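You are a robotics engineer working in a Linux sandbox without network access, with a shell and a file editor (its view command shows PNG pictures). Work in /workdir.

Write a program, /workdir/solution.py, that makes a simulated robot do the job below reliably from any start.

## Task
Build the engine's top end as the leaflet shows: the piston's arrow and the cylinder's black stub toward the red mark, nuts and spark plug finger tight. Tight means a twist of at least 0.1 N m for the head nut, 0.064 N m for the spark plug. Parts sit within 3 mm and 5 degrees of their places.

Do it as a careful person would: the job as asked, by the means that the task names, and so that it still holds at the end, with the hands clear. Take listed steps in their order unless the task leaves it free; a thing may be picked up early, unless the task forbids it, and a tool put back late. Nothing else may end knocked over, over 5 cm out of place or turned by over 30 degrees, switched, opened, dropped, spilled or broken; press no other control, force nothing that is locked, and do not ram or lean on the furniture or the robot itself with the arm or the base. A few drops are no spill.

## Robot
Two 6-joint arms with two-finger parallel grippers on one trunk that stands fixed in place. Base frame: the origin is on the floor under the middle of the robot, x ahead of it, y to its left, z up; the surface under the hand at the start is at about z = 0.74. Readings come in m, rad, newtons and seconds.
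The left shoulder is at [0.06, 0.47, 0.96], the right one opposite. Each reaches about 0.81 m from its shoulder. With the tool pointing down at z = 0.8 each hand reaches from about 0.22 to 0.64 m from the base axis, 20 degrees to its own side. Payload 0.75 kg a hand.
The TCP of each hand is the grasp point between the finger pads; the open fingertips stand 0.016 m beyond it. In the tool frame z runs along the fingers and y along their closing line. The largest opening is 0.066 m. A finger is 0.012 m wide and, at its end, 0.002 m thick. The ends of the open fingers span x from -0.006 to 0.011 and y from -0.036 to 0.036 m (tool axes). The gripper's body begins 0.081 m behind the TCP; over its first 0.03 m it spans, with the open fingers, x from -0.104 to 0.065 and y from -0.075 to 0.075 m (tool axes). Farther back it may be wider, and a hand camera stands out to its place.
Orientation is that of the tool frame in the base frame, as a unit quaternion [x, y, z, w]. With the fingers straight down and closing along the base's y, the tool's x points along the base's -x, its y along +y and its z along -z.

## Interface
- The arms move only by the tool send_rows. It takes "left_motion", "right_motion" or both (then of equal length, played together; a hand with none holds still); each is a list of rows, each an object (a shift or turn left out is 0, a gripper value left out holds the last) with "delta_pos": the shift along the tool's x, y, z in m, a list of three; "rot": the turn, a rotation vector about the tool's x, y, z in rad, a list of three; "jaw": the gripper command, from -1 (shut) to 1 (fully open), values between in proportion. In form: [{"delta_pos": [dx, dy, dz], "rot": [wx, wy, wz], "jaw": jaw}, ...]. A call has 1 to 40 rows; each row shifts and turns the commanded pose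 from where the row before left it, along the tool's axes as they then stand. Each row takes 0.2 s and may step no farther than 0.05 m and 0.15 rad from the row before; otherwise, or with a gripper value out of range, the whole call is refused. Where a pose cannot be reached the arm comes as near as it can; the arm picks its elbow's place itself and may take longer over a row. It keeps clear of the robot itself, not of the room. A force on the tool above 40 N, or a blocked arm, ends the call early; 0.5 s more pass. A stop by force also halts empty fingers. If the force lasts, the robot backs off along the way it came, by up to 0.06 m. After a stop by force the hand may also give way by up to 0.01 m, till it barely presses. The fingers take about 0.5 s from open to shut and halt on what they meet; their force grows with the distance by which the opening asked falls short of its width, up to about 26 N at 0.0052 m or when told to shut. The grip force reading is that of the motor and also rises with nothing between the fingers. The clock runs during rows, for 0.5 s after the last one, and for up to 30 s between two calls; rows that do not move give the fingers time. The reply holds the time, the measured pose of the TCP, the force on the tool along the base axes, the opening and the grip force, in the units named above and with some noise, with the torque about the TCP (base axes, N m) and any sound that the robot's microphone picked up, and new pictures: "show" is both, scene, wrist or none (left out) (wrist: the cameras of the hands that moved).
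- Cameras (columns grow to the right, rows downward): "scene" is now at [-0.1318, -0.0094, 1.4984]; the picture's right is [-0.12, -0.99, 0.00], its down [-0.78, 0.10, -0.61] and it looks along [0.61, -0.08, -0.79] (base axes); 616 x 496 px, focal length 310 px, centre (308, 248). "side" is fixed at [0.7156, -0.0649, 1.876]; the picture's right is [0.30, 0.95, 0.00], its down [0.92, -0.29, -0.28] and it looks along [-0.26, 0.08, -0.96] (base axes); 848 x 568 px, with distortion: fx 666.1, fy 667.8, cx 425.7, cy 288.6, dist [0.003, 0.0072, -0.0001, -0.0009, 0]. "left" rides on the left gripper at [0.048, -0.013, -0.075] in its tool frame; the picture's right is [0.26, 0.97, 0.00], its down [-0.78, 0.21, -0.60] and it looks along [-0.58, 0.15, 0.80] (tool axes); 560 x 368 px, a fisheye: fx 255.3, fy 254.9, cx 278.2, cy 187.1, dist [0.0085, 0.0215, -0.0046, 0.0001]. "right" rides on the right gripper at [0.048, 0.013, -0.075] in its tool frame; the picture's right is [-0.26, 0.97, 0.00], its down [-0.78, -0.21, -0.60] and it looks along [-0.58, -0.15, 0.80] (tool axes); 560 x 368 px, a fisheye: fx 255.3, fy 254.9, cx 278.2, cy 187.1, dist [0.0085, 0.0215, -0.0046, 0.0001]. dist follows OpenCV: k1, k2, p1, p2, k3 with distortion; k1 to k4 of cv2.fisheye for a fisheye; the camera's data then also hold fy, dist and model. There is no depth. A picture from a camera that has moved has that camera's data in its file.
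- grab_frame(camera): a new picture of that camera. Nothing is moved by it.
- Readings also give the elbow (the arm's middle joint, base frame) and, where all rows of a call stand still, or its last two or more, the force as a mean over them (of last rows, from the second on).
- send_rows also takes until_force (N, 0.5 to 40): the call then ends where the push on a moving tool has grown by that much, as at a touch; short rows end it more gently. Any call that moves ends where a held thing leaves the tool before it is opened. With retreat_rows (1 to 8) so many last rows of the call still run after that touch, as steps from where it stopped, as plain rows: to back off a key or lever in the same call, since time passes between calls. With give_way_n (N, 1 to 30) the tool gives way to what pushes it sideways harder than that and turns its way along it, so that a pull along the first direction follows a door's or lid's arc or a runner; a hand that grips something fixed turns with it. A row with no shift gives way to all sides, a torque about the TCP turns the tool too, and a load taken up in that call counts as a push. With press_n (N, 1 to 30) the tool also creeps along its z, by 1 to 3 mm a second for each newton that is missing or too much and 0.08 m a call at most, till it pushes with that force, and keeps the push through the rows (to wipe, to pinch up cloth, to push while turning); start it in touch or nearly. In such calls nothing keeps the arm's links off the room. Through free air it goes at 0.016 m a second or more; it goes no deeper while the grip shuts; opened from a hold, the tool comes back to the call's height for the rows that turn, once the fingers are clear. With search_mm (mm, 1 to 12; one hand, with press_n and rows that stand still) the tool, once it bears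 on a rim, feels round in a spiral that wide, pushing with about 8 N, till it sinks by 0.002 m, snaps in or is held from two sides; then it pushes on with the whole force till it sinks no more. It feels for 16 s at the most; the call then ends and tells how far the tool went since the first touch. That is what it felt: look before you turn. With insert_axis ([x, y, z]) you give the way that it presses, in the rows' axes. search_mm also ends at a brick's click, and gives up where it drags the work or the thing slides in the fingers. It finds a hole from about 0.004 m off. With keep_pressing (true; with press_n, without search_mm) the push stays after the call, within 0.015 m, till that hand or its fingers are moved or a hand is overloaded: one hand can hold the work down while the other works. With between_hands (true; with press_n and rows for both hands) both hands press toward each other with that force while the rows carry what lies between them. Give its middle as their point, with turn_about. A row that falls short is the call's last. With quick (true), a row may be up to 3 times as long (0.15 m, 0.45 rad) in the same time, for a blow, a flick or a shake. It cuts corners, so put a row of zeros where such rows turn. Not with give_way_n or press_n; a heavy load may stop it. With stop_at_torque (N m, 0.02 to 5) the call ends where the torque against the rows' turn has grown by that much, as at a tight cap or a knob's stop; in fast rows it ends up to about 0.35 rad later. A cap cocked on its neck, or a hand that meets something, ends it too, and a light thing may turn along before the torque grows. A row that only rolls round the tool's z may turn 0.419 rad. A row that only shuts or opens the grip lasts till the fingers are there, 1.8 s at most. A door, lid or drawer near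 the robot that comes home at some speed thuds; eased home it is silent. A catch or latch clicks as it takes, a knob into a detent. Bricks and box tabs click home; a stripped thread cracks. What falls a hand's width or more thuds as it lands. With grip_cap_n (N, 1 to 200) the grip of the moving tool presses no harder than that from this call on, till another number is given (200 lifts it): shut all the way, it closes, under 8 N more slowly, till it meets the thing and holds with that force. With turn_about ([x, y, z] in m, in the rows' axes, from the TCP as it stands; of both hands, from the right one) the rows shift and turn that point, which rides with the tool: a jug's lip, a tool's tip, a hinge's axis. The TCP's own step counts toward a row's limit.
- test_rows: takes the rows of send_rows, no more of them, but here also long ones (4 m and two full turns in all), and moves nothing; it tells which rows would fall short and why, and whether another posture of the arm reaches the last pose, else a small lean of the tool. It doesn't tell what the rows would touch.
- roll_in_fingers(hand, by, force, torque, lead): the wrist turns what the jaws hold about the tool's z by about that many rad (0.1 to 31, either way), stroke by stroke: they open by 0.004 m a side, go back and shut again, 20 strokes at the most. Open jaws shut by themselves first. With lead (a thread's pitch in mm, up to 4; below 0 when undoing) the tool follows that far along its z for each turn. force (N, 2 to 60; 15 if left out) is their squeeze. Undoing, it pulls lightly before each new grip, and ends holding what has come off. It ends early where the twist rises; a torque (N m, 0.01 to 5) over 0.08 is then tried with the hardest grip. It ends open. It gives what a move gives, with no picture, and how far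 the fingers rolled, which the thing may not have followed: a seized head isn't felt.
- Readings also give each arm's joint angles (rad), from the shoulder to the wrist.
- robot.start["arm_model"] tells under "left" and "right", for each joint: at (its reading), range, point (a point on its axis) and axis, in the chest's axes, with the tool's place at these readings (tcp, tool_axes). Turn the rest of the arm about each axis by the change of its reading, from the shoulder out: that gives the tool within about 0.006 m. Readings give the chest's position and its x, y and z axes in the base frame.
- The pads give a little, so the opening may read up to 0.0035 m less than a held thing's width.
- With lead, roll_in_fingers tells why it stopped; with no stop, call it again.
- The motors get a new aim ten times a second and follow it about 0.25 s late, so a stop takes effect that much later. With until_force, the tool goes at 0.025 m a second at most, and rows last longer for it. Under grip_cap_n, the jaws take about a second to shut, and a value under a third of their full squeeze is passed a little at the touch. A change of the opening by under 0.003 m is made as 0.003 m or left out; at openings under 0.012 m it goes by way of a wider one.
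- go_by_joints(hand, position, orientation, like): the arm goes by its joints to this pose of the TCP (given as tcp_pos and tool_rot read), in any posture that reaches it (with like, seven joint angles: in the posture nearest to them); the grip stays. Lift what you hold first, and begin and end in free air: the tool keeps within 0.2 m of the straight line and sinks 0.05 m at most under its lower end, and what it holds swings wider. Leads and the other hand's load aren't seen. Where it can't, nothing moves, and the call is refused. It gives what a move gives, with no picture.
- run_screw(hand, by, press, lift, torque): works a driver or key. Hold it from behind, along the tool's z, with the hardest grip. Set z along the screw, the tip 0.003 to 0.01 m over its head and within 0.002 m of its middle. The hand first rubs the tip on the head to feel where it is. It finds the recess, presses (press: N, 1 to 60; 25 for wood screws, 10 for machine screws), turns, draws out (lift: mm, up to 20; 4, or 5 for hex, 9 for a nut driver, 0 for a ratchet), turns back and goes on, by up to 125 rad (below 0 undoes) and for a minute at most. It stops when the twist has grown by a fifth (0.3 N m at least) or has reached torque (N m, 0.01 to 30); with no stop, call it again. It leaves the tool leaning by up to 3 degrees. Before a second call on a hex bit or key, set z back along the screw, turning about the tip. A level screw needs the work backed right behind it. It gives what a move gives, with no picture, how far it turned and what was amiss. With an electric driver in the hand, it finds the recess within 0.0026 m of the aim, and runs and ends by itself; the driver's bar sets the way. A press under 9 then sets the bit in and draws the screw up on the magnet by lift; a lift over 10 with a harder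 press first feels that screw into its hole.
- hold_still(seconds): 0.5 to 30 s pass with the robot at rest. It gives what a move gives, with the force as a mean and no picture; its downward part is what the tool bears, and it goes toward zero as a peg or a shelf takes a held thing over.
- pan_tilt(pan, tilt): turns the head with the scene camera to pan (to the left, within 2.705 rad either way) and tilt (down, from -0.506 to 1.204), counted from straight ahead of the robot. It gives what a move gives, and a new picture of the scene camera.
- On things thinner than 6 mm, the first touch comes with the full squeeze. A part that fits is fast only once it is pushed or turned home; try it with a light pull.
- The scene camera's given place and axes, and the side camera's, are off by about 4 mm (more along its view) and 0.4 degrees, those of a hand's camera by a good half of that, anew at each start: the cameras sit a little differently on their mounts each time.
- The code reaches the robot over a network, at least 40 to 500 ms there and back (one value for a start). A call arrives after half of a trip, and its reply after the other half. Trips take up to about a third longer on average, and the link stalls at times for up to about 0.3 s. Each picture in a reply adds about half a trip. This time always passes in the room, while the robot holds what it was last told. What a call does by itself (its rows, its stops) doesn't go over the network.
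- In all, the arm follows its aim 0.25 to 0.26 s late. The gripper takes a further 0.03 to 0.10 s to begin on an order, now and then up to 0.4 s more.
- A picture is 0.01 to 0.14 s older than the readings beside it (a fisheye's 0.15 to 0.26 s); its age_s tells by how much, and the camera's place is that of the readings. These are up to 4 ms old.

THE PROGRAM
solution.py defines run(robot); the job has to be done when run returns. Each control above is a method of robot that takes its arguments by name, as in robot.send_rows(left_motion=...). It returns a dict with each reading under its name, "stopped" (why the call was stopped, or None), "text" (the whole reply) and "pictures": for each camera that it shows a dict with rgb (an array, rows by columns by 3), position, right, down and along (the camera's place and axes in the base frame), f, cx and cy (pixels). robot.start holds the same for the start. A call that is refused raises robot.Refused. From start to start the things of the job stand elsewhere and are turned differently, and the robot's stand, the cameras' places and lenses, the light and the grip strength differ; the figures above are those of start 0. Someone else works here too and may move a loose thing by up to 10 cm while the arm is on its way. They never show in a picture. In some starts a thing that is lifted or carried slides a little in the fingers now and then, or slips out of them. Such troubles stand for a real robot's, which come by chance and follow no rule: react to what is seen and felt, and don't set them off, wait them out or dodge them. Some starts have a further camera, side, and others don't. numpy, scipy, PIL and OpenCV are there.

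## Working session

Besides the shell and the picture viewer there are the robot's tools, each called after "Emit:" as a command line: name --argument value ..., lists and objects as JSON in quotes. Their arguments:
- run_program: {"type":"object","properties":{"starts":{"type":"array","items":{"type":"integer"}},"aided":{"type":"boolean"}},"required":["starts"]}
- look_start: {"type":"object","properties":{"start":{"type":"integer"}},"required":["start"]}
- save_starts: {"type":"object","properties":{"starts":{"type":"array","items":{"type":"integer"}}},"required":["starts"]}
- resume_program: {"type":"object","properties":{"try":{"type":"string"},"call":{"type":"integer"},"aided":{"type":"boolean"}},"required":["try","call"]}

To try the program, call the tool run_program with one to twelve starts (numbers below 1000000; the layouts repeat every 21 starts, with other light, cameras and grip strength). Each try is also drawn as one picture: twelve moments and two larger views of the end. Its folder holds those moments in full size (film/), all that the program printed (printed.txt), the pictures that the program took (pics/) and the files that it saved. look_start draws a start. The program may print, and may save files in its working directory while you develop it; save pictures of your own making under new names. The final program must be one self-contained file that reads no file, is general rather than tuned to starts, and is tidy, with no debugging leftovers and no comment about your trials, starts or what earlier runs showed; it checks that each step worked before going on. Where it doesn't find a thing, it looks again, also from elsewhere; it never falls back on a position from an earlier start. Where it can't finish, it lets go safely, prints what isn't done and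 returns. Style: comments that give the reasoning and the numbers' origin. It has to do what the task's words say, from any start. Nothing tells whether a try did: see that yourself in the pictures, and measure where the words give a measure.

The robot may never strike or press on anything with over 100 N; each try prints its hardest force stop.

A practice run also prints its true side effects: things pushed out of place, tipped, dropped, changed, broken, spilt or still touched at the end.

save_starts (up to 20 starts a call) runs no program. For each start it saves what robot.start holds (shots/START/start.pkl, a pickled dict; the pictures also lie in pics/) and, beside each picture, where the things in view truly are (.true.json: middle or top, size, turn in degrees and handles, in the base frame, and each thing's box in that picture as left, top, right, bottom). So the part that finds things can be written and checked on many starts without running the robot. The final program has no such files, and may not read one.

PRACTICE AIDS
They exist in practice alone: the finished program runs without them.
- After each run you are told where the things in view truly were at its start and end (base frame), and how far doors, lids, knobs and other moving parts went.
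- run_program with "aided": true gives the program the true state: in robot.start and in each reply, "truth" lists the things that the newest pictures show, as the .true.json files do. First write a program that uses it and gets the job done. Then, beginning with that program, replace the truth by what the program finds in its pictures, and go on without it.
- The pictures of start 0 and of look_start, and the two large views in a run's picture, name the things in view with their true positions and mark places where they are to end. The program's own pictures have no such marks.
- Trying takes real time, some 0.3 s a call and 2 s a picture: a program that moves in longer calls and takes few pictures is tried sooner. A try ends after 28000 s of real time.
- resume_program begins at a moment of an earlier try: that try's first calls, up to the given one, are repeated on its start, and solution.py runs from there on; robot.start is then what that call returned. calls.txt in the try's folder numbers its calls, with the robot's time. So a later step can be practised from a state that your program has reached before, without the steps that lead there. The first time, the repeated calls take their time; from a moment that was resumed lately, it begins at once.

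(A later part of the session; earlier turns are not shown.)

```bash
cd /workdir; cat src/p_job.py
```

```text
# ----------------------------------------------------------------------------------------------
# Assembling.  Seats and targets are poses of a part in the engine's frame.
# ----------------------------------------------------------------------------------------------

PISTON_RADIUS = 17.7 * MM
# Where a part catches on a rim, it is tried so far to each side (mm) of where it seems to belong.
SEARCH = [(0, 0), (0, 0), (0, 0.9), (0, -0.9), (0.9, 0), (-0.9, 0)]
SEATED_DOUBT = doubt(np.array([1, 1, 3]), np.array([4, 4, 2]))


class Assembler(Handler):
    def goal_costs(self, arm, part, seats, way_in):
        """For each seat and grip: the cost of bringing a part there along the vector `way_in`, and
        of letting go of it.  Of a part that is held, only that grip counts."""
        held = arm.held is part
        tools = self.engine.T @ seats[:, None] @ (inv(part.local)[None] if held else part.kind.grips)
        tools, back = tools.reshape(-1, 1, 4, 4), -self.engine.T[:3, :3] @ way_in
        widths = np.tile([arm.width] if held else part.kind.widths, len(seats))
        obstacles = self.obstacles(arm, [part], other_arm=False)
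        # The gaps come out too small beside edges, so a grip that is already made gets some grace.
        needed = -2.5 * MM if held else 0.5 * MM
        costs = posture_costs(arm, shifted(tools, np.outer([1, 0.6, 0.3, 0], back)), widths, obstacles, needed=needed)
        costs += 0.5 * posture_costs(arm, tools @ APPROACH, widths + RELEASE, obstacles, needed=needed - 2 * MM)
        return costs.reshape(len(seats), -1)

    def bring(self, arm, part, seats, way_in, sights, then=()):
        """Fetches a part and holds it before the best of its seats, which it returns.  The other
        hand's camera is set to watch the points `sights` of the engine."""
        if arm.held is not part:
            self.fetch(part, arm, self.goal_costs(arm, part, seats, way_in).min(0) + part.kind.costs)
        self.check_hold(arm, self.shoot(arm))
        costs = self.goal_costs(arm, part, seats, way_in)[:, 0]
        note('bring', part.kind.name, costs.min())  #D
        if np.isinf(costs.min()):
            self.put_away(arm)
            raise Trouble("the %s can't reach its place as it is held" % part.kind.name)
        seat = seats[costs.argmin()]
        goal = joints_for(arm.side, self.holding_at(arm, shifted(seat, -way_in)))
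        if self.gaps(arm, goal[None])[0] < 0.015:
            self.park(self.other(arm))
        self.travel(arm, goal)
        tool = self.holding_at(arm, seat)
        way = [shifted(tool, -share * self.engine.T[:3, :3] @ way_in) for share in (0.6, 0)]
        self.watch(arm, sights, way + [tool @ APPROACH[-1]] + [self.holding_at(arm, seat @ T) for T in then])
        self.check_hold(arm, self.look_at_work(arm))
        arm.way_out = self.holding_at(arm, shifted(seat, -way_in))
        return seat

    def watch(self, arm, sights, poses):
        """Sets the other hand to look at these points of the engine, out of the way of the poses
        that the working hand is to go through."""
        helper = self.other(arm)
        busy = [body for q in joints_for(arm.side, np.array(poses)) for body in arm.body(q)]
        self.open_hand(helper)
        cost, q = self.vantage(helper, carry(self.engine.T, sights), 0.15, 25 * DEG, avoid=busy)
        if np.isinf(cost):
            return self.park(helper)        # the working hand's own camera will do
        self.travel(helper, q)

    def look_at_work(self, arm):
        views = self.shoot(arm, self.other(arm))
        for view in views:
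            self.track(view, self.engine, 0.38)
        self.track(views[1], arm, 0.55)
        return views

    def examine(self, arm, part):
        """Measures a part on the engine, from other places if need be; tells whether it is seen."""
        if any([self.track(view, part).good for view in self.look_at_work(arm)]):
            return True
        self.park(self.other(arm))
        self.open_hand(arm)
        rays = []
        for slope in (35, 55):
            view = self.look_from(arm, carry(part.T, part.kind.skin), 0.115 + part.shape.radius, slope, rays)
            if view:
                rays.append(view.camera.T[:3, 2])
                self.track(view, self.engine, 0.38)
                if self.track(view, part).good:
                    return True
        return False

    def confirm(self, arm, part, seat, shift, angle):
        """Makes sure that a part that was let go is within this shift and angle of its seat."""
        if not self.examine(arm, part):
            part.set(part.T, LYING_DOUBT)
            part.trust = 0
            raise Trouble("the %s isn't to be seen on the engine" % part.kind.name)
        off = apart(part, self.engine.T @ seat, part.kind.turns)
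        note('placed', mmdeg(change_between(seat, part.local)), truth_off(self, part))  #D
        if off[0] > shift or off[1] > angle:
            raise Trouble('the %s is %.1f mm and %.0f degrees off its seat'
                          % (part.kind.name, off[0] / MM, off[1] / DEG))

    def holding_at(self, arm, target):
        """The tool's pose that puts the held part at a target."""
        return self.engine.T @ target @ inv(arm.held.local)

    def short_of(self, part, target):
        """The shift that would still take a part to a target."""
        return target[:3, 3] - (inv(self.engine.T) @ part.T)[:3, 3]

    def align(self, arm, target, toward, point=np.zeros(3)):
        """Holds the part at a target in free air, once the pictures agree that it is there."""
        part = arm.held
        for _ in range(4):
            self.settle(arm, self.holding_at(arm, target), self.engine.T[:3, :3] @ toward,
                        point=carry(part.local, point), tries=4)
            self.check_hold(arm, self.look_at_work(arm))
            miss = carry(target, point) - carry(inv(self.engine.T) @ part.T, point)
            note('align', mmdeg(change_between(self.engine.T @ target, part.T)), truth_off(self, part))  #D
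            if norm(miss - 0.6 * toward * (miss @ toward)) < 0.8 * MM:
                return

    def enter(self, arm, entry, toward, depth, point=np.zeros(3)):
        """Takes the held part past the pose `entry`, where it meets its guides, and `depth` in."""
        part, side = arm.held, np.cross(Y if toward[2] else Z, toward)
        for a, b in SEARCH:
            target = shifted(entry, (a * side + b * np.cross(toward, side)) * MM)
            self.align(arm, shifted(target, -0.004 * toward), toward, point)
            self.slide(arm, self.holding_at(arm, shifted(target, depth * toward)))
            short = self.short_of(part, shifted(target, depth * toward)) @ toward
            if short < 0.45 * depth:
                # The readings alone can't tell entering from sliding in the fingers.
                self.check_hold(arm, self.look_at_work(arm))
                short = self.short_of(part, shifted(target, depth * toward)) @ toward
            note('enter', part.kind.name, (a, b), 'short', short / MM, mmdeg(change_between(self.engine.T @ entry, part.T)), truth_off(self, part))  #D
            if short < 0.45 * depth:
                return
            self.slide(arm, shifted(arm.T, self.engine.T[:3, :3] @ toward * -0.008))
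        raise Trouble("the %s doesn't go in" % part.kind.name)

    def advance(self, arm, target, toward):
        """Takes the held part on along its guides; if it sticks it is pressed harder, and then
        tried a little to each side."""
        part, ahead, side = arm.held, self.engine.T[:3, :3] @ toward, np.cross(Y if toward[2] else Z, toward)
        for force, (a, b) in zip((0, 0, 3, 6, 4, 4, 4, 4), SEARCH[:2] + SEARCH):
            aside = (a * side + b * np.cross(toward, side)) * MM
            while True:
                before = self.short_of(part, target) @ toward
                step = min(before, 0.02)
                self.slide(arm, self.holding_at(arm, shifted(target, aside + (step - before) * toward)), force * ahead)
                short = self.short_of(part, target) @ toward
                note('advance F', force, a, b, mmdeg(change_between(self.engine.T @ target, part.T)))  #D
                if short < 1.2 * MM or before - short < 0.4 * step:
                    break
            if short < 1.2 * MM or force:
                self.check_hold(arm, self.look_at_work(arm))
                if self.short_of(part, target) @ toward < 2.3 * MM:
                    return
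            if force > 3:
                self.slide(arm, shifted(arm.T, -0.004 * ahead))
        raise Trouble('the %s sticks on its way in' % part.kind.name)

    def stack(self, part, seat_mm, entry_mm, drop_mm):
        """Puts a part on from above: it meets its guides at the height `entry_mm`, and is let go
        `drop_mm` over its seat."""
        arm, rise = self.right, (STUD_TOP + 12 - seat_mm - drop_mm) * MM
        sights = np.array([(*stud, z) for stud in STUDS for z in (entry_mm - 10, entry_mm)]) * MM
        low = self.bring(arm, part, pose((seat_mm + drop_mm) * MM * Z) @ part.kind.turns, -rise * Z, sights)
        seat = shifted(low, -drop_mm * MM * Z)
        self.settle(arm, arm.way_out, -Z, 2 * MM, tries=3)
        self.enter(arm, shifted(seat, (entry_mm - seat_mm) * MM * Z), -Z, 0.008)
        self.advance(arm, low, -Z)
        note('sunk', mmdeg(change_between(self.engine.T @ seat, part.T)), truth_off(self, part))  #D
        self.let_go(arm, seat, SEATED_DOUBT, self.engine)
        # A gasket may hang on the studs; the next part takes it down.
        self.confirm(arm, part, seat, *((0.012, 15 * DEG) if part.kind in GASKETS else (2.8 * MM, 4.5 * DEG)))

    def fit_pin(self, pin, piston):
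        """From the robot's side: as far as the fingers can follow it, then on with their tips."""
        arm = self.left
        toward = Y * np.sign(self.engine.T[0, 1])
        home = pose(EYE * MM * Z, rz(np.pi / 2))
        if pin.parent is not self.engine:
            sights = np.array([(x, -20 * toward[1], EYE + z) for x in (-5, 5) for z in (-5, 5)]) * MM
            low = self.bring(arm, pin, shifted(home, -0.0175 * toward) @ PIN.turns, 0.032 * toward, sights)
            for view in self.look_at_work(arm):
                self.track(view, piston)
            hole = carry(piston.local, PIN_HOLE * MM * Z - PISTON_RADIUS * toward)
            note('hole', hole / MM, mmdeg(change_between(pose((0, 0, (EYE - PIN_HOLE) * MM)), piston.local)))  #D
            self.enter(arm, pose(hole - 0.016 * toward, low[:3, :3]), toward, 0.007, 0.016 * toward @ low[:3, :3])
            self.advance(arm, low, toward)
            note('pin in', mmdeg(change_between(self.engine.T @ low, pin.T)), truth_off(self, pin), truth_off(self, piston))  #D
            self.let_go(arm, low, doubt(1.5, 2), self.engine)
            self.confirm(arm, pin, low, 0.008, 12 * DEG)
        self.push_pin(arm, pin, toward)
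        pin.set(home, doubt(1, 1), self.engine)
        piston.loosen(doubt(0.7, 1))
        self.examine(arm, piston)
        note('pushed', truth_off(self, pin), truth_off(self, piston))  #D

    def push_pin(self, arm, pin, toward):
        """Pushes with a corner of the shut fingers, which follows the pin into the piston's hole."""
        ahead = self.engine.T[:3, :3] @ toward
        end = pin.T[:3, 3] - 0.016 * ahead
        last = carry(self.engine.T, EYE * MM * Z - 0.016 * toward)
        R = np.array([swing(X, ahead) @ rx(roll * DEG) @ ry(-pitch * DEG) @ rz(flip) @ DOWN
                      for roll in range(-90, 91, 15) for pitch in (40, 50, 60) for flip in (0, np.pi)])
        corners = np.insert(FINGER[:2], 1, 0, axis=1) * MM
        corner = corners[np.argmax(corners @ (ahead @ R).T, axis=0)]
        tools = pose(-np.einsum('nij,nj->ni', R, corner), R)
        poses = np.stack([shifted(tools, p) for p in (end - 0.025 * ahead, end, last - 0.005 * ahead)], 1)
        costs = posture_costs(arm, poses, 0.0, self.obstacles(arm, [pin]))
        k = np.argmin(costs + 0.5 * np.linalg.norm(joints_for(arm.side, poses[:, 0]) - arm.true_q, axis=1))
        if np.isinf(costs[k]):
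            self.park(self.other(arm))
            raise Trouble("the fingers can't get at the pin")
        self.jaw(arm, 0)
        self.travel(arm, joints_for(arm.side, poses[k, 0]))
        arm.way_out = poses[k, 0]
        for back in (0.015, 0.005):
            self.settle(arm, shifted(tools[k], end - back * ahead), ahead, point=corner[k])
            for view in self.look_at_work(arm):
                self.track(view, pin)
            end = pin.T[:3, 3] - 0.016 * ahead
        for force in (0, 3, 6, 10):
            self.slide(arm, shifted(tools[k], last), force * ahead)
            short = (last - carry(arm.T, corner[k])) @ ahead
            note('push', force, (last - carry(arm.T, corner[k])) / MM)  #D
            if short < 0.8 * MM:
                break
        self.back_off(arm)
        # The pin is 3.4 mm shorter than the piston is wide, and has to end within it.
        if short > 1.5 * MM:
            pin.set(shifted(pose(EYE * MM * Z, rz(np.pi / 2)), -short * toward), doubt(2, 1), self.engine)
            raise Trouble("the pin doesn't go home")


# ----------------------------------------------------------------------------------------------
# Threads.  So far from its shoulder the hand can't stand upright, so it leans and swings round
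# the thread's axis, stroke by stroke.
# ----------------------------------------------------------------------------------------------

HEADINGS = -np.arange(0, 360, 10) * DEG     # clockwise, as the threads run
PITCH = 1.25 * MM
SWING_ROOM = 0.009      # the fingers stand so much wider than the flats while they swing back
# When the part is tight, its corners force the fingers apart; against their full squeeze that
# takes about 0.3 N m, well over what is asked and no more than fingers can do.
CAM = 0.7 * MM


def arc(first, last, step=7.5 * DEG):
    return np.linspace(first, last, max(round(abs(first - last) / step), 1) + 1)[1:]


class Screwer(Assembler):
    def stroke_costs(self, arm, part, places, grips, widths):
        """For strokes of a sixth and of a third of a turn, each first heading and each grip: the
        cost of turning a part at these places."""
        tools = np.stack([self.engine.T @ T @ pose(R=rz(HEADINGS))[:, None] @ grips for T in places], 2)
        costs = posture_costs(arm, tools.reshape(-1, len(places), 4, 4), np.tile(widths + SWING_ROOM, len(HEADINGS)),
                              self.obstacles(arm, [part], other_arm=False), needed=-1 * MM)
        costs = costs.reshape(len(HEADINGS), -1)
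        q = joints_for(arm.side, tools[:, :, 0])
        costs[np.abs(np.roll(q, -1, 0) - q).max(2) > 0.6] = np.inf
        return np.array([np.max([np.roll(costs, -k, 0) for k in range(steps + 1)], axis=0) + extra
                         for steps, extra in ((6, 1.5), (12, 0.0))])

    def swing_rows(self, arm, tools, pace):
        return arm.rows_along(joints_for(arm.side, np.array(tools)), pace)

    def start_thread(self, arm, part, top):
        """Sets a part on its thread and gives it a first turn; a light pull shows if it has taken."""
        kind = part.kind
        if arm.held is not part:
            self.fetch(part, arm, self.stroke_costs(arm, part, [top], kind.grips, kind.widths).min((0, 1)) + kind.costs)
        self.check_hold(arm, self.shoot(arm))
        costs = self.stroke_costs(arm, part, [top], inv(part.local)[None], np.array([arm.width]))
        if np.isinf(costs.min()):
            self.put_away(arm)
            raise Trouble("the %s can't be turned as it is held" % kind.name)
        long, k, _ = np.unravel_index(costs.argmin(), costs.shape)
        note('first stroke', costs.min(), long, HEADINGS[k] / DEG)  #D
        entry, turns = top @ pose(R=rz(HEADINGS[k])), pose(R=rz(arc(0, -60 * DEG * (1 + long))))
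        sights = top[:3, 3] + np.outer([-0.003, 0.003, 0.012], Z) + 0.012 * Y
        self.bring(arm, part, entry[None], -0.025 * Z, sights, turns[3::4])
        for a, b in SEARCH:
            target = shifted(entry, np.array([a, b, 0]) * MM)
            self.align(arm, shifted(target, 0.004 * Z), -Z)
            low = shifted(target, -0.005 * Z)
            self.slide(arm, self.holding_at(arm, low))
            note('set on', mmdeg(change_between(self.engine.T @ entry, part.T)))  #D
            self.send({arm: self.swing_rows(arm, self.holding_at(arm, low @ turns), 0.6) + [{}]})
            note('turned', mmdeg(change_between(self.engine.T @ entry, part.T)), arm.opening)  #D
            self.slide(arm, self.holding_at(arm, shifted(entry, 0.005 * Z) @ turns[-1]))
            self.check_hold(arm, self.look_at_work(arm))
            note('pulled', mmdeg(change_between(self.engine.T @ entry, part.T)), truth_off(self, part), arm.opening)  #D
            seen = inv(self.engine.T) @ part.T
            if seen[2, 3] < top[2, 3] + 1 * MM and norm((seen - top)[:2, 3]) < 2.5 * MM:
                return self.let_go(arm, pose(np.r_[top[:2, 3], seen[2, 3]], rz(heading(seen[:3, 0]))),
                                   doubt(np.array([0.4, 0.4, 1]), np.array([0.5, 0.5, 3])), self.engine)
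            self.slide(arm, shifted(arm.T, 0.004 * Z))
            self.send({arm: self.swing_rows(arm, self.holding_at(arm, shifted(entry, 0.009 * Z) @ turns[::-1]), 0.6)})
        self.back_off(arm)
        self.put_away(arm)
        raise Trouble("the %s's thread doesn't take" % kind.name)

    def run_down(self, arm, part, seat, height):
        """Turns a part down its thread by its flats, at this height on it, until it is tight;
        returns the twist that the wrist felt."""
        kind, width = part.kind, part.kind.widths[0]
        options = np.array([g[0] for g in grips([(0, 0, height)], [0], PITCHES, 2, 0)])
        costs = self.stroke_costs(arm, part, [pose(part.local[:3, 3]), seat], options, np.full(len(options), width))
        if np.isinf(costs.min()):
            raise Trouble('no room to turn the %s' % kind.name)
        long, k, g = np.unravel_index(costs.argmin(), costs.shape)
        note('strokes', costs.min(), long, HEADINGS[k] / DEG, grip_name(options[g]))  #D
        first, last = HEADINGS[k], HEADINGS[k] - (1 + long) * 60 * DEG

        def tool(angle, down=0.0):
            return self.engine.T @ pose(np.r_[seat[:2, 3], part.local[2, 3] - down], rz(angle)) @ options[g]

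        def flats_at():
            return first + 12 * DEG - (first + 12 * DEG - heading(part.local[:3, 0])) % (60 * DEG)

        start, poses = flats_at(), np.array([tool(a) for a in np.linspace(first, last, 5)])
        self.jaw(arm, width + SWING_ROOM)
        if self.gaps(arm, joints_for(arm.side, poses @ APPROACH[-1])).min() < 0.015:
            self.park(self.other(arm))
        self.travel(arm, joints_for(arm.side, tool(start) @ APPROACH[-1]))
        self.watch(arm, part.local[:3, 3] + np.outer([0, 0.006, 0.012], Z) + 0.012 * Y, poses)
        arm.way_out = arm.T
        self.settle(arm, tool(start) @ APPROACH[1], tool(start)[:3, 2], 1 * MM)
        for view in self.look_at_work(arm):
            self.track(view, part)
        self.settle(arm, tool(start), tool(start)[:3, 2], 1 * MM, tries=3)
        free, cammed = [], 0
        for stroke in range(60):
            # Near the seat the opening is read every 15 degrees, before a corner can get through.
            left = part.local[2, 3] - seat[2, 3]
            rows, at, twists, least, forced = [{'jaw': -1.0}], start, [], np.inf, False
            log = []  #D
            for stop in arc(start, last, 15 * DEG) if left < 1.8 * MM or cammed else [last]:
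                rows += self.swing_rows(arm, [tool(a, 0.5 * MM) for a in arc(at, stop)], 1.0)
                ended = self.send({arm: rows}, grip_cap_n=200)
                rows, at, least = [], stop, min(least, arm.opening)
                twists.append(arm.torque @ arm.T[:3, 2] / arm.T[2, 2])
                log.append('%.1f/%.2f' % (arm.opening / MM, twists[-1]))  #D
                astray = norm(change_between(tool(at), arm.T)[:2]) > 4 * MM
                forced = not ended or astray or arm.opening > min(least, width - PAD_GIVE + 0.3 * MM) + CAM
                if forced:
                    break
            note('stroke', stroke, ' '.join(log), 'end', mmdeg(change_between(tool(at), arm.T)), 'left %.1f' % (left / MM), 'FORCED' * int(forced), truth_off(self, part)[:34])  #D
            twist = max(twists) - np.median(free or [0])
            free += twists * (not forced)
            down = 0 if forced else (start - at) / (2 * np.pi) * PITCH
            part.local = pose(np.r_[seat[:2, 3], max(part.local[2, 3] - down, seat[2, 3] - 0.5 * MM)], rz(at))
            part.loosen(doubt(np.array([0.02, 0.02, 0.2 + forced]), np.array([0.1, 0.1, 2 + 10 * forced])))
            ajar = [{'jaw': jaw_value(width + SWING_ROOM)}]
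            if forced:
                self.relax(arm)
                self.send({arm: ajar})
                arm.way_out = tool(at) @ APPROACH[-1]
                self.back_off(arm)
                for view in self.look_at_work(arm):
                    self.track(view, part)
                cammed += 1
                note('forced', twist, cammed, mmdeg(change_between(seat, part.local)), truth_off(self, part))  #D
                if part.local[2, 3] < seat[2, 3] + 2 * MM and (twist > 0.17 or cammed > 2):
                    return twist
                if cammed > 4:
                    raise Trouble('the %s binds on its thread' % kind.name)
                start = flats_at()
                self.travel(arm, joints_for(arm.side, tool(start) @ APPROACH[-1]))
                arm.way_out = arm.T
                self.settle(arm, tool(start), tool(start)[:3, 2], 1 * MM, tries=3)
                continue
            start, back = first, [tool(a) for a in arc(last, first)]
            self.send({arm: ajar + self.swing_rows(arm, back[:-1], 1.0) + self.swing_rows(arm, back[-1:], 0.4) + [{}]})
            arm.lead += 0.5 * (arm.meant - arm.true_q)
            if stroke % 4 == 0:
                for view in self.look_at_work(arm):
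                    self.track(view, part)
            if norm(change_between(tool(first), arm.T)[:3]) > 2 * MM:
                self.slide(arm, tool(first))
        raise Trouble('the %s never gets tight' % kind.name)

    def screw(self, part, at, top_mm, seat_mm, height_mm):
        if part.parent is not self.engine:
            self.start_thread(self.right, part, pose(np.r_[at, top_mm] * MM))
        twist = self.run_down(self.right, part, pose(np.r_[at, seat_mm] * MM), height_mm)
        print('%s tightened with about %.2f N m' % (part.kind.name, twist))


# ----------------------------------------------------------------------------------------------
# The job, in the leaflet's order.
# ----------------------------------------------------------------------------------------------

ATTEMPTS = 6
HEAD_SEAT = DECK + 2 * SHEET + 54


class Job(Screwer):
    def get_ready(self):
        self.survey()
        for arm in self.arms:
            self.calibrate(arm)
        self.search(self.parts, 16)

    def fit_nut(self, stud):
        """Goes on with the nut that is in hand or on this stud, or else takes the handiest."""
        def cost(nut):
            if nut.parent is self.engine:
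                return -2 if norm(nut.local[:2, 3] / MM - stud) < 5 else np.inf
            if nut.parent is not None:
                return -1
            return abs(norm(nut.middle - SHOULDER['right']) - 0.45) + 0.2 * (nut.T[2, 2] < 0.8) + (not nut.trust)
        nut = min((part for part in self.parts if part.kind is NUT), key=cost)
        self.screw(nut, stud, STUD_TOP, HEAD_SEAT + HEAD_TOP, 13)

    def steps(self):
        """The gaskets and the piston drop their last few mm, for the fingers can't follow them to
        the deck; the others are pressed home.  The nuts are tightened crosswise."""
        part = self.part
        return [
            ('finding the parts', self.get_ready),
            ('the base gasket', lambda: self.stack(part(BASE_GASKET), DECK, STUD_TOP, 8)),
            ('the piston', lambda: self.stack(part(PISTON), EYE - PIN_HOLE, EYE + 8.6, 4.5)),
            ('the wrist pin', lambda: self.fit_pin(part(PIN), part(PISTON))),
            ('the cylinder', lambda: self.stack(part(CYLINDER), DECK + SHEET, STUD_TOP, -1)),
            ('the head gasket', lambda: self.stack(part(HEAD_GASKET), HEAD_SEAT - SHEET, STUD_TOP, 8)),
            ('the head', lambda: self.stack(part(HEAD), HEAD_SEAT, STUD_TOP, -1)),
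            *(('head nut %d' % (n + 1), lambda k=k: self.fit_nut(STUDS[k])) for n, k in enumerate((0, 3, 1, 2))),
            ('the spark plug', lambda: self.screw(part(PLUG), (0, 0), HEAD_SEAT + BOSS,
                                                  HEAD_SEAT + BOSS - PLUG_THREAD, 23))]

    def attempt(self, step, attempts=ATTEMPTS):
        """Tries a step until it works; each new try begins clear of the work."""
        for _ in range(attempts):
            try:
                for arm in self.arms:
                    self.back_off(arm)
                step()
                return True
            except (Trouble, self.robot.Refused) as trouble:
                print('trouble:', trouble)
                note('TROUBLE', trouble)  #D
        return False

    def clear_off(self, arm):
        if arm.held is not None:
            self.put_away(arm)
        if arm.held is not None:
            self.put_away(arm, anywhere=True)
        self.park(arm)

    def run(self):
        steps = self.steps()
        while steps and self.attempt(steps[0][1]):
            print('done:', steps.pop(0)[0])
        for arm in self.arms:
            self.attempt(lambda: self.clear_off(arm), 3)
        if steps:
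            print('not done:', ', '.join(name for name, _ in steps))


def run(robot):
    Job(robot).run()
```

```bash
cd /workdir; cat dev/harness.py dev/main.py dev/build.sh dev/n.sh dev/sends.py dev/ov.py dev/gl.py; ls runs; ls runs/016_start1 | head
```

```text
# ---------------- dev harness ----------------
import pickle, time, traceback, base64, zlib
np.set_printoptions(linewidth=200,suppress=True,precision=3)
DEV=dict(lines=[],fits=[],calls=0,t=0,truth={},sends=[],cpu=0)
def note(*a):
    DEV['lines'].append('%4d %4.0f '%(DEV['calls'],DEV['t'])+' '.join(('%.4g'%x if isinstance(x,float) else str(x)) for x in a))
def mmdeg(c): return '['+' '.join('%.1f'%x for x in np.r_[c[:3]*1e3,c[3:]/DEG])+']'
def grip_name(G):
    z=G[:3,2]; y=G[:3,1]; x=np.cross(y,Z)
    return 'at%s az%.0f p%.0f'%(np.round(carry(G,TIP)*1e3),heading(x)/DEG,np.arctan2(z@x,-z[2])/DEG)
NAMES={'base gasket':'green base gasket','head gasket':'copper head gasket','piston':'piston','pin':'wrist pin','cylinder':'finned cylinder','head':'cylinder head','nut':'head nut','plug':'spark plug'}
def truth_off(job,thing):
    c=[t for t in DEV['truth'].get('last',[]) if t['name']==NAMES[thing.kind.name]]
    if not c: return ''
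    m=thing.middle if thing.kind is not CYLINDER else carry(thing.T,[0,0,0.027])
    t=min(c,key=lambda t:norm(t['centre']-m))
    return 'TRUE %s yaw %s/%.0f tilt %s/%.0f est-true %s'%(np.round(carry(inv(job.engine.T),t['centre'])*1e3),t['yaw'],heading(thing.T[:3,0])/DEG,t['tilt'],np.arccos(np.clip(thing.T[2,2],-1,1))/DEG,np.round((m-t['centre'])*1e3,1))
class Spy:
    def __init__(s,r): s._r=r; s.start=r.start; s.Refused=r.Refused
    def __getattr__(s,n):
        f=getattr(s._r,n)
        def g(**k):
            r=f(**k); DEV['calls']+=1; DEV['t']=r.get('t',DEV['t'])
            if r.get('truth'): DEV['truth']['last']=r['truth']
            for c,p in r.get('pictures',{}).items(): p['name']='%03d_%s'%(DEV['calls'],c)
            if r.get('stopped'): note('STOPPED',r['stopped'][:70],r['left_contact_force'],r['right_contact_force'])
            for l in r['text'].split('\n'):
                if l and not l.startswith(('t:','left_','right_','chest','head pan','left joints','right joints','truth','taken','stops so far','stopped in row')) and not r.get('pictures'): note('TEXT',l[:200])
            DEV['reply']={a:b for a,b in r.items() if a not in('pictures','text')}
            return r
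        return g
_vi=View.__init__
def _init(s,p): _vi(s,p); s.pic=p
View.__init__=_init
def _label(f): return f.kind.name if getattr(f,'kind',None) else 'hand '+f.side if isinstance(f,Arm) else 'engine' if f.shape is ENGINE else 'leaflet' if f.shape is LEAFLET else 'board'
def _shape_key(sh):
    for k,v in globals().items():
        if v is sh: return k
        if isinstance(v,Kind) and v.shape is sh: return k+'.shape'
    return None
PICS={}
_track=Rig.track
def track(s,view,frame,*a,**k):
    prior=inv(view.camera.T)@frame.T
    f=_track(s,view,frame,*a,**k); own=frame is view.camera.parent
    name=view.pic.get('name','000')
    if name not in PICS: PICS[name]={**view.pic,'rgb':cv2.imencode('.png',view.rgb)[1]}
    hands={id(a.shape):'hand_shape(%.1f)'%(a.opening/MM) for a in s.arms}
    key=lambda sh: hands.get(id(sh)) or _shape_key(sh)
    DEV['fits'].append(dict(pic=name,what=_label(frame),shape=key(frame.shape),T=f.T,prior=prior,cov=f.cov,score=f.score,count=f.count,good=f.good,surprise=f.surprise,cam=view.camera.T,covers=[(key(sh),T) for sh,T in view.covers],truth=DEV['truth'].get('last'),held=isinstance(getattr(frame,'parent',None),Arm)))
    if not own or not f.good: note('  fit',name,_label(frame),'%.2f n%d s%.1f'%(f.score,f.count,f.surprise),'' if f.good else 'BAD',mmdeg(change_between(prior,f.T)))
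    return f
Rig.track=track
_send=Rig.send
def send(s,rows,**k):
    q0={a.side:a.q for a in rows}
    try: return _send(s,rows,**k)
    finally:
        for a in rows: DEV['sends'].append(dict(call=DEV['calls'],side=a.side,q0=q0[a.side],q=a.q,aim=a.aim,lead=a.lead.copy(),meant=a.meant-a.bias,rows=len(rows[a]),T=a.T,reply=DEV.get('reply')))
Rig.send=send
_settle=Rig.settle
def settle(s,arm,goal,toward,within=0.6*MM,point=TIP,tries=6):
    n=DEV['calls']; r=_settle(s,arm,goal,toward,within,point,tries)
    if within<=1*MM: note('  settle',arm.side,DEV['calls']-n,'calls',r,mmdeg(np.r_[carry(arm.T,point)-carry(goal,point),turn_of(arm.T[:3,:3]@goal[:3,:3].T)]))
    return r
Rig.settle=settle
import io
def _named():
    g=globals(); d={}
    for k,v in g.items():
        if isinstance(v,(Shape,Kind,type)): d[k]=v
        if isinstance(v,Kind): d[k+'.shape']=v.shape
    return d
def snapshot(job,name):
    ids={id(v):k for k,v in _named().items()}; ids[id(job.robot)]='ROBOT'; ids.update({id(a.lens):'LENS'+a.side for a in job.arms})
    f=io.BytesIO(); p=pickle.Pickler(f); p.persistent_id=lambda o: ids.get(id(o)); p.dump(job)
    open('snap_%s_%d.b64'%(name,DEV['calls']),'w').write(base64.b64encode(zlib.compress(f.getvalue())).decode()); note('SNAP',name)
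def restore(robot,text,calls):
    d={**_named(),'ROBOT':robot,'LENSleft':None,'LENSright':None}; u=pickle.Unpickler(io.BytesIO(zlib.decompress(base64.b64decode(text)))); u.persistent_load=d.get
    DEV['calls']=calls; DEV['truth']['last']=robot.start.get('truth',[]); job=u.load()
    pics=robot.send_rows(left_motion=[{}],right_motion=[{}],show='wrist')['pictures']
    for a in job.arms: a.lens=View(pics[a.side]); a.lens.blank(a.lens.covered([(hand_shape(66),inv(a.camera.local))],12))
    return job
def dump():
    open('notes.txt','w').write('\n'.join(DEV['lines'])+'\n')
    pickle.dump(dict(fits=DEV['fits'],sends=DEV['sends'],pics=PICS,extra=DEV.get('extra')),open('dev.pkl','wb'))
def run(robot):
    t0=time.process_time()
    try: main(Spy(robot))
    except Exception:
        import sys; e=sys.exc_info(); tb="EXC %r at "%e[1]+" < ".join("%s:%d"%(f.name,f.lineno) for f in traceback.extract_tb(e[2])[::-1][:6]); note(tb); print(tb)
    finally:
        note('END cpu',time.process_time()-t0); print(DEV['lines'][-1]); dump()
RESUME=None
def main(robot):
    job=restore(robot,*RESUME) if RESUME else Job(robot)
    if not RESUME: job.next=0
    steps=job.steps()
    while job.next<min(len(steps),int(TODO[0])):
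        name,step=steps[job.next]; note('=====',name)
        if not job.attempt(step,4): note('GAVE UP',name); print('GAVE UP',name); break
        job.next+=1; snapshot(job,'s%d'%job.next)
    for arm in job.arms: job.attempt(lambda: job.clear_off(arm),3)
#!/bin/bash
# usage: build.sh "step step ..." [run snapname]
cd /workdir; cat src/[a-y]_*.py dev/harness.py ${MAIN:-dev/main.py} > solution.py
echo "TODO='$1'.split()" >> solution.py
if [ -n "$2" ]; then f=$(ls runs/$2/snap_$3_*.b64); n=${f##*_}; n=${n%.b64}; echo "RESUME=('$(cat $f)',$n)" >> solution.py; echo resume $2 call $n; fi
python -m py_compile solution.py && wc -l solution.py
#!/bin/bash
# n.sh run from to [all]
awk -v a=$2 -v b=$3 '$1>=a && $1<=b' /workdir/runs/$1/notes.txt | if [ -n "$4" ]; then grep -v "fit.*\(board\|hand [a-z]* 0\)"; else grep -v "  fit\|settle\|  hold"; fi | cut -c1-${W:-200}
exec(open('/workdir/dev/ov.py').read().split("if __name__")[0])
D=load(sys.argv[1]); a,b=int(sys.argv[2]),int(sys.argv[3])
for s in D['sends']:
    if a<=s['call']<=b and s['rows']>1: r=s['reply']; d=s['side']; print(s['call'],d[0],s['rows'],(s['T'][:3,3]*1e3).round(1),'F',r[d+'_contact_force'],'w',r[d+'_grip_width'],'q',s['q'][[1,2,4]],'aim-q',((s['aim']-s['q'])*1e3).round(),'lead',(s['lead']*1e3).round(),'STOP' if r['stopped'] else '')
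"""usage: ov.py run_start pic[:what] ... [-s scale] [-r radius_px] [-n]  overlay of the fits on the pictures"""
import sys,pickle,glob
exec(''.join(open(f).read() for f in sorted(glob.glob('/workdir/src/[a-y]_*.py'))))
np.set_printoptions(linewidth=200,suppress=True,precision=3)
def load(run): return pickle.load(open('/workdir/runs/%s/dev.pkl'%run,'rb'))
def view_of(D,name):
    p=dict(D['pics'][name]); p['rgb']=cv2.imdecode(p['rgb'],1); return View(p)
def overlay(D,name,what=None,scale=2,rad=None,plain=False,gain=1.0):
    v=view_of(D,name); fits=[f for f in D['fits'] if f['pic']==name]
    im=cv2.resize(np.clip(255*(v.rgb/255.)**(1/gain),0,255).astype(np.uint8),None,fx=scale,fy=scale,interpolation=cv2.INTER_CUBIC)
    mid=None
    for f in fits:
        sh=eval(f['shape']); v.covers=[(eval(k),T) for k,T in f['covers'] if k]
        i,uv,n=v.edges(sh,f['T'],2.5)
        if what and what in f['what']: mid=v.pixel(carry(f['T'],sh.middle if f['what']!='engine' else np.array([0,0,.13])))
        if plain: continue
        for p in (uv+0.5)*scale-0.5: cv2.circle(im,(int(round(p[0])),int(round(p[1]))),0 if scale<4 else 1,(0,255,0) if f['good'] else (255,0,0),-1)
    if rad and mid is not None:
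        c=(np.clip(mid,rad,[v.width-rad,v.height-rad])*scale).astype(int); r=int(rad*scale); im=im[max(c[1]-r,0):c[1]+r,max(c[0]-r,0):c[0]+r].copy()
    cv2.putText(im,name,(4,14),0,0.5,(255,255,0),1); return im
def montage(ims,path='/workdir/view/a.png',width=1700):
    h=max(i.shape[0] for i in ims); w=max(i.shape[1] for i in ims); n=max(1,min(len(ims),width//w))
    out=np.zeros((h*((len(ims)+n-1)//n),w*n,3),np.uint8)
    for k,i in enumerate(ims): out[k//n*h:k//n*h+i.shape[0],k%n*w:k%n*w+i.shape[1]]=i
    cv2.imwrite(path,out[...,::-1])
if __name__=='__main__':
    import argparse
    ap=argparse.ArgumentParser(); ap.add_argument('items',nargs='+'); ap.add_argument('-s',type=float,default=1.4); ap.add_argument('-r',type=int); ap.add_argument('-n',action='store_true'); ap.add_argument('-g',type=float,default=1.0); ap.add_argument('-w')
    a=ap.parse_args(); ims=[]
    for it in a.items:
        if '_start' in it: D=load(it); continue
        name,_,what=it.partition(':')
        for nm in ([name] if '_' in name else [k for k in D['pics'] if k.startswith('%03d_'%int(name))]):
            ims.append(overlay(D,nm,what or a.w,a.s,a.r,a.n,a.g))
    montage(ims)
# replay glance on the pictures of a run, with no part known: detections and false positives
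exec(open('/workdir/dev/det.py').read())
def restored(run,snap='s1'):
    f=glob.glob('/workdir/runs/%s/snap_%s_*.b64'%(run,snap))[0]; n=int(run.split('start')[1]); b=bare(n%21)
    d={**_named(),'ROBOT':None,'LENSleft':b.left.lens,'LENSright':b.right.lens}; u=pickle.Unpickler(io.BytesIO(zlib.decompress(base64.b64decode(open(f).read())))); u.persistent_load=d.get
    return u.load()
def all_truth(D):
    truth={}
    for f in D['fits']:
        for t in f['truth'] or []: truth[(t['name'],)+tuple(np.round(t['centre'],2))]=t
    return list(truth.values())
LOG=[]
_rec=Tints.recognise
def rec(s,kind,place):
    f=_rec(s,kind,place)
    if f.T is not None:
        m=carry(s.view.T@f.T,kind.shape.middle); d=min([norm(t['centre']-m) for t in DEV['truth']['last'] if t['name']==NAMES[kind.name]]+[9])
        LOG.append((run,s.view.name,kind.name,d,f.score,s.filling(kind,f.T),s.in_sight(kind.shape,f.T),f.count,norm(f.T[:3,3]),f.good,*s.view.project(m)))
    return f
Tints.recognise=rec
if __name__=='__main__':
  for run in sys.argv[2:]:
    D=load(run); job=restored(run); truth=all_truth(D); DEV['truth']['last']=truth
    names=[k for k in D['pics'] if 'scene' not in k and k>'022'][:int(sys.argv[1])]
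    stats={}; P0=job.belief.P.copy(); F=[t.local for t in job.fixtures]; t0=time.process_time()
    for name in names:
        for p in job.parts: p.trust=0
        for t,T in zip(job.fixtures,F): t.local=T
        job.belief.P=P0.copy(); v=pose_view(D,job,name); job.glance(v)
        seen=[]
        for p in job.loose:
            c=[t for t in truth if t['name']==NAMES[p.kind.name]]; t=min(c,key=lambda t:norm(t['centre']-p.middle)); d=norm(t['centre']-p.middle)
            if d>0.025: print('  FALSE',run,name,p.kind.name,p.middle,'uv',v.project(p.middle).round())
            else: seen.append(t)
        for t in truth:
            if t['name'] in NAMES.values():
                k=(t['name'].split()[-1] if 'gasket' not in t['name'] else t['name'][:5],)+tuple(np.round(t['centre'][:2],1)); s=stats.setdefault(k,[0,0,[]])
                l=carry(inv(v.T),t['centre']); uv=v.pixel(l)
                ins=norm(l)<0.36 and all(v.shows(uv+d) for d in ([25,0],[-25,0],[0,25],[0,-25],[0,0]))
                hit=any(t is x for x in seen); s[0]+=hit; s[1]+=ins or hit
                if ins and not hit: s[2].append(name[:3])
    print(run,'%.1fs/pic'%((time.process_time()-t0)/len(names)),' '.join('%s %d/%d%s'%(k[0],s[0],s[1],s[2][:3] if s[0]<0.34*s[1] else '') for k,s in sorted(stats.items())),flush=True)
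  pickle.dump(LOG,open('/tmp/gl_%s.pkl'%sys.argv[2],'wb'))
003_start0
004_start0
004_start2
004_start8
005_start13
005_start16
006_start0
006_start13
006_start2
006_start8
007_start0
007_start13
008_start0
008_start13
009_start0
009_start13
010_start13
010_start8
011_start13
011_start8
012_start13
012_start9
013_start1
013_start13
013_start3
013_start5
013_start6
013_start8
014_start0
014_start1
014_start13
014_start2
014_start3
014_start5
014_start6
014_start8
015_start0
015_start1
015_start10
015_start12
015_start14
015_start16
015_start17
015_start2
015_start20
015_start5
015_start6
015_start9
016_start0
016_start1
016_start10
016_start12
016_start17
016_start2
016_start20
016_start5
calls.txt
dev.pkl
film
film.png
notes.txt
pics
printed.txt
snap_s1_31.b64
snap_s2_88.b64
snap_s3_137.b64
```

```bash
cd /workdir; cat dev/surv.py dev/det.py dev/base.py dev/plan.py; ls shots | head -50; ls shots/2 shots/2/pics
```

```text
exec(open('/workdir/dev/plan.py').read()); exec('def load'+open('/workdir/dev/ov.py').read().split("if __name__")[0].split('def load')[1])
def show(job,n,tag,t0):
    ref=fake(n); s='%s %.1fs'%(tag,time.process_time()-t0)
    for a,b in zip(job.fixtures,ref.fixtures):
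        c=change_between(b.T,a.T); s+=' | '+('%4.0f %4.0f %4.1f'%(c[0]*1e3,c[1]*1e3,c[5]/DEG) if a.trust else '   missing   ') if b.trust else ' | noref'
    print(s,None if job.bounds is None else np.round(job.bounds[0]-[ref.engine.T[0,3],0],3),[l.split()[4] for l in DEV['lines'] if 'fixture' in l],flush=True); DEV['lines'].clear()
if sys.argv[1]=='runs':
    for r in sorted(glob.glob('runs/01[34]_*')):
        n=int(r.split('start')[1]); D=load(r[5:]); job=homed(bare(n)); t0=time.process_time()
        job.read_overview(view_of(D,[k for k in D['pics'] if 'scene' in k][0])); show(job,n,r[5:],t0)
else:
    for n in range(int(sys.argv[1]),int(sys.argv[2])):
        job=bare(n); t0=time.process_time(); job.read_overview(View(job.robot.start['pictures']['scene'])); show(job,n,str(n),t0)
exec(open('/workdir/dev/plan.py').read()); exec('def load'+open('/workdir/dev/ov.py').read().split("if __name__")[0].split('def load')[1])
def prep(run):
    D=load(run); n=int(run.split('start')[1]); job=bare(n%21)
    f=[f for f in D['fits'] if f['what']=='engine' and f['good'] and f['pic']<'024'][-1]; E=f['cam']@f['T']
    put_at(job.engine,pose((*E[:2,3],TABLE),rz(heading(E[:3,0]))),flat_doubt(1,0.3)); job.bounds=np.array([(0.25,-0.63),(0.78,0.5)])
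    truth={}
    for f in D['fits']:
        if f['pic']<'055':
            for t in f['truth'] or []: truth[(t['name'],)+tuple(np.round(t['centre'],2))]=t
    return D,job,list(truth.values())
def pose_view(D,job,name):
    f=[f for f in D['fits'] if f['pic']==name][-1]; v=view_of(D,name); v.name=name
    for a in job.arms: a.error[:]=0; a.q=job.home(a); a._pose=None; job.belief.forget(a,np.diag(np.r_[SLOP,SAG*0+1e-6,SLOP]**2))
    if 'scene' in name: v.camera=Frame(job.belief,f['cam'],doubt(3,0.4))
    else:
        a=getattr(job,name.split('_')[1]); h=[g for g in D['fits'] if g['pic']==name and g['what']=='hand '+a.side]
        if h: a.camera.set(inv(h[0]['T']),doubt(0.2,0.1),a); a.opening=float(h[0]['shape'][11:-1])*MM
        a.q=joints_for(a.side,f['cam']@inv(a.camera.local)); a._pose=None; v.camera=a.camera
    job.arrange(v); return v
import glob, pickle, json, os, sys
for f in sorted(glob.glob('/workdir/src/[a-y]_*.py')): exec(compile(open(f).read(),f,'exec'))
np.set_printoptions(linewidth=200,suppress=True,precision=3)
def log(run): return pickle.load(open(f'/workdir/runs/{run}/log.pkl','rb'))
def draw(v,items,scale=2,crop=None,extra=()):
    im=cv2.resize(v.rgb[...,::-1],None,fx=scale,fy=scale,interpolation=cv2.INTER_CUBIC)
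    for k,(sh,T) in enumerate(items):
        v.covers=[(a,b) for j,(a,b) in enumerate(items) if j!=k]+list(extra); i,uv,n=v.edges(sh,T,4.0/scale+1.5)
        for p in uv: cv2.circle(im,tuple(np.rint(((p+0.5)*scale-0.5)*16).astype(int)),12,[(0,255,0),(255,0,255),(255,255,0),(0,0,255)][k%4],-1,cv2.LINE_AA,4)
    if crop is not None:
        c=np.rint(np.array(crop)*scale).astype(int); im=cv2.copyMakeBorder(im,600,600,600,600,0)[600+c[1]:600+c[3],600+c[0]:600+c[2]]
    return np.ascontiguousarray(im[::-1,::-1]) if v.fisheye else im
def montage(ims,cols,out='/workdir/view/a.png'):
    H=max(i.shape[0] for i in ims); W=max(i.shape[1] for i in ims)
    M=np.zeros(((len(ims)+cols-1)//cols*H,cols*W,3),np.uint8)
    for k,i in enumerate(ims): M[k//cols*H:k//cols*H+i.shape[0],k%cols*W:k%cols*W+i.shape[1]]=i
    cv2.imwrite(out,M)
def label(im,t): cv2.putText(im,t,(4,14),0,0.45,(0,255,255),1,cv2.LINE_AA); return im
def rough_fingers(v):
    m=(v.soft.max(2)<60).astype(np.uint8); m=cv2.morphologyEx(m,cv2.MORPH_OPEN,np.ones((3,3),np.uint8))
    poly=[np.array([(560,368),(445,368),(448,330),(359,133),(360,120),(560,170)]),np.array([(0,368),(185,368),(205,175),(195,156),(20,255)])]
    m=np.zeros_like(v.clear)
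    for p in poly:
        if v.hand=='left': p=np.c_[556-p[:,0],p[:,1]]
        cv2.fillPoly(m,[p.astype(np.int32)],1)
    v.clear[cv2.dilate(m,np.ones((15,15),np.uint8))>0]=0
def views(run):
    out=[]; last=None
    for e in log(run):
        r=e[2]
        if 'left_tcp_pos' in r: last=r
        for c,p in r.get('pictures',{}).items():
            if c in('left','right') and e[0]!='start':
                v=View(p); v.hand=c; v.reply=last; v.truth=r.get('truth'); v.cmd=e[3]; out.append(v)
    return out
def bundle(build,par,free,vs,Ts,iters=6,width=1.0,prior_mm=2.0):
    """joint fit of shape parameters and one pose per view"""
    par=dict(par)
    for it in range(iters):
        sh=build(par); n=len(free); H=np.eye(n)/prior_mm**2; g=np.zeros(n)
        alt=[]
        for k in free:
            for eps in (1e-3,-1e-3):
                s2=build({**par,k:par[k]+eps})
                if len(s2.point)==len(sh.point): break
            alt.append((s2.point-sh.point)/eps)
        sc=[]
        for j,v in enumerate(vs):
            f=v.fit(sh,Ts[j],doubt(10,5),width=width); Ts[j]=f.T; sc.append(f.score)
            m=v.match(sh,f.T,width)
            if m is None: continue
            i,nrm,miss,w,_=m; J=v.slopes(sh.point[i],nrm,f.T)
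            K=np.stack([(J[:,:3]*a[i]).sum(1) for a in alt],1)
            A=J.T@(J*w[:,None])+np.linalg.inv(doubt(10,5)); B=J.T@(K*w[:,None])
            H+=K.T@(K*w[:,None])-B.T@np.linalg.solve(A,B); g+=K.T@(w*miss)-B.T@np.linalg.solve(A,J.T@(w*miss))
        d=np.linalg.solve(H,g)
        for k,x in zip(free,d): par[k]+=x
    print('score',np.round(np.mean(sc),3),{k:(round(float(par[k]),2),round(float(s),2)) for k,s in zip(free,np.sqrt(np.diag(np.linalg.inv(H))))})
    return par
import sys,pickle,glob,time
exec(''.join(open(f).read() for f in sorted(glob.glob('/workdir/src/[a-y]_*.py'))+['/workdir/dev/harness.py']))
import json,os
def truth_of(n):
    truth=[]
    for m in (n%21,n%21+21):
        for f in glob.glob('/workdir/shots/%d/pics/*.true.json'%m): t=json.load(open(f)); truth+=t if isinstance(t,list) else t['things']
    return truth
class Rb: pass
def bare(n):
    r=Rb(); r.start=pickle.load(open('/workdir/shots/%d/start.pkl'%n,'rb')); return Job(r)
def put_at(t,T,cov=doubt(1,1)): t.set(T,cov); t.trust=2
def from_truth(job,truth):
    kinds={NAMES[k.name]:k for k in PARTS}
    for t in truth:
        c=np.array(t['centre']); yaw=t['yaw']*DEG; k=kinds.get(t['name'])
        if 'board' in t['name']: put_at(job.boards['piston' not in t['name']],pose((c[0],c[1],TABLE),rz(yaw)))
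        if 'leaflet' in t['name']: put_at(job.leaflet,pose((*c[:2],TABLE),rz(yaw+np.pi/2))@pose((-0.0965,0,0)))
        free=[p for p in job.parts if p.kind is k and not p.trust]
        if not free or any(x.kind is k and norm(x.middle-c)<0.012 for x in job.loose): continue
        if k is PIN: T=pose(c,rz(yaw+np.pi/2))
        elif t['tilt']>60: T=pose(c,rz(yaw)@ry(np.pi/2))@pose(-k.shape.middle)
        else: T=pose(c,rz(yaw+(k is NUT)*np.pi/6))@pose(-k.shape.middle*[0,0,1])
        put_at(free[0],T)
def homed(job):
    for a in job.arms: a.error[:]=0; a.q=job.home(a); a._pose=None; a.halt()
    return job
def fake(n):
    job=bare(n); E=json.load(open('/workdir/dev/engines.json'))[str(n%21)]
    put_at(job.engine,pose((*E,TABLE),rz(-np.pi/2)))
    job.room.append((WALL,pose((0.5,-0.65,0)))); job.bounds=np.array([(E[0]-0.215,-0.63),(0.78,0.5)])
    from_truth(job,truth_of(n))
    return homed(job)
def real(n):
    if not os.path.exists('/workdir/dev/lay%d.pkl'%n): return fake(n)
    job=bare(n); L=pickle.load(open('/workdir/dev/lay%d.pkl'%n,'rb'))
    for t,T in zip(job.fixtures,L['fix']): put_at(t,T)
    for p,(T,_) in zip(job.parts,L['parts']):
        if p.kind is NUT and T[2,2]>0.95: T=pose(T[:3,3],rz(heading(T[:3,0])))
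        put_at(p,T)
    tr=[t for t in truth_of(n) if t['name']=='finned cylinder']; c=job.part(CYLINDER)
    if tr and abs(wrap(heading(c.T[:3,0])-tr[0]['yaw']*DEG))>2: c.local=c.local@pose(R=rz(np.pi))
    job.room.append((WALL,L['wall'])); job.bounds=L['bounds']; return homed(job)
0
1
10
11
12
13
14
15
16
17
18
19
2
20
21
22
23
24
25
26
27
28
29
3
30
31
32
33
34
35
36
37
38
39
4
5
6
7
8
9
shots/2:
pics
start.pkl

shots/2/pics:
000_left.json
000_left.png
000_left.true.json
000_right.json
000_right.png
000_right.true.json
000_scene.json
000_scene.png
000_scene.true.json
000_side.json
000_side.png
000_side.true.json
```

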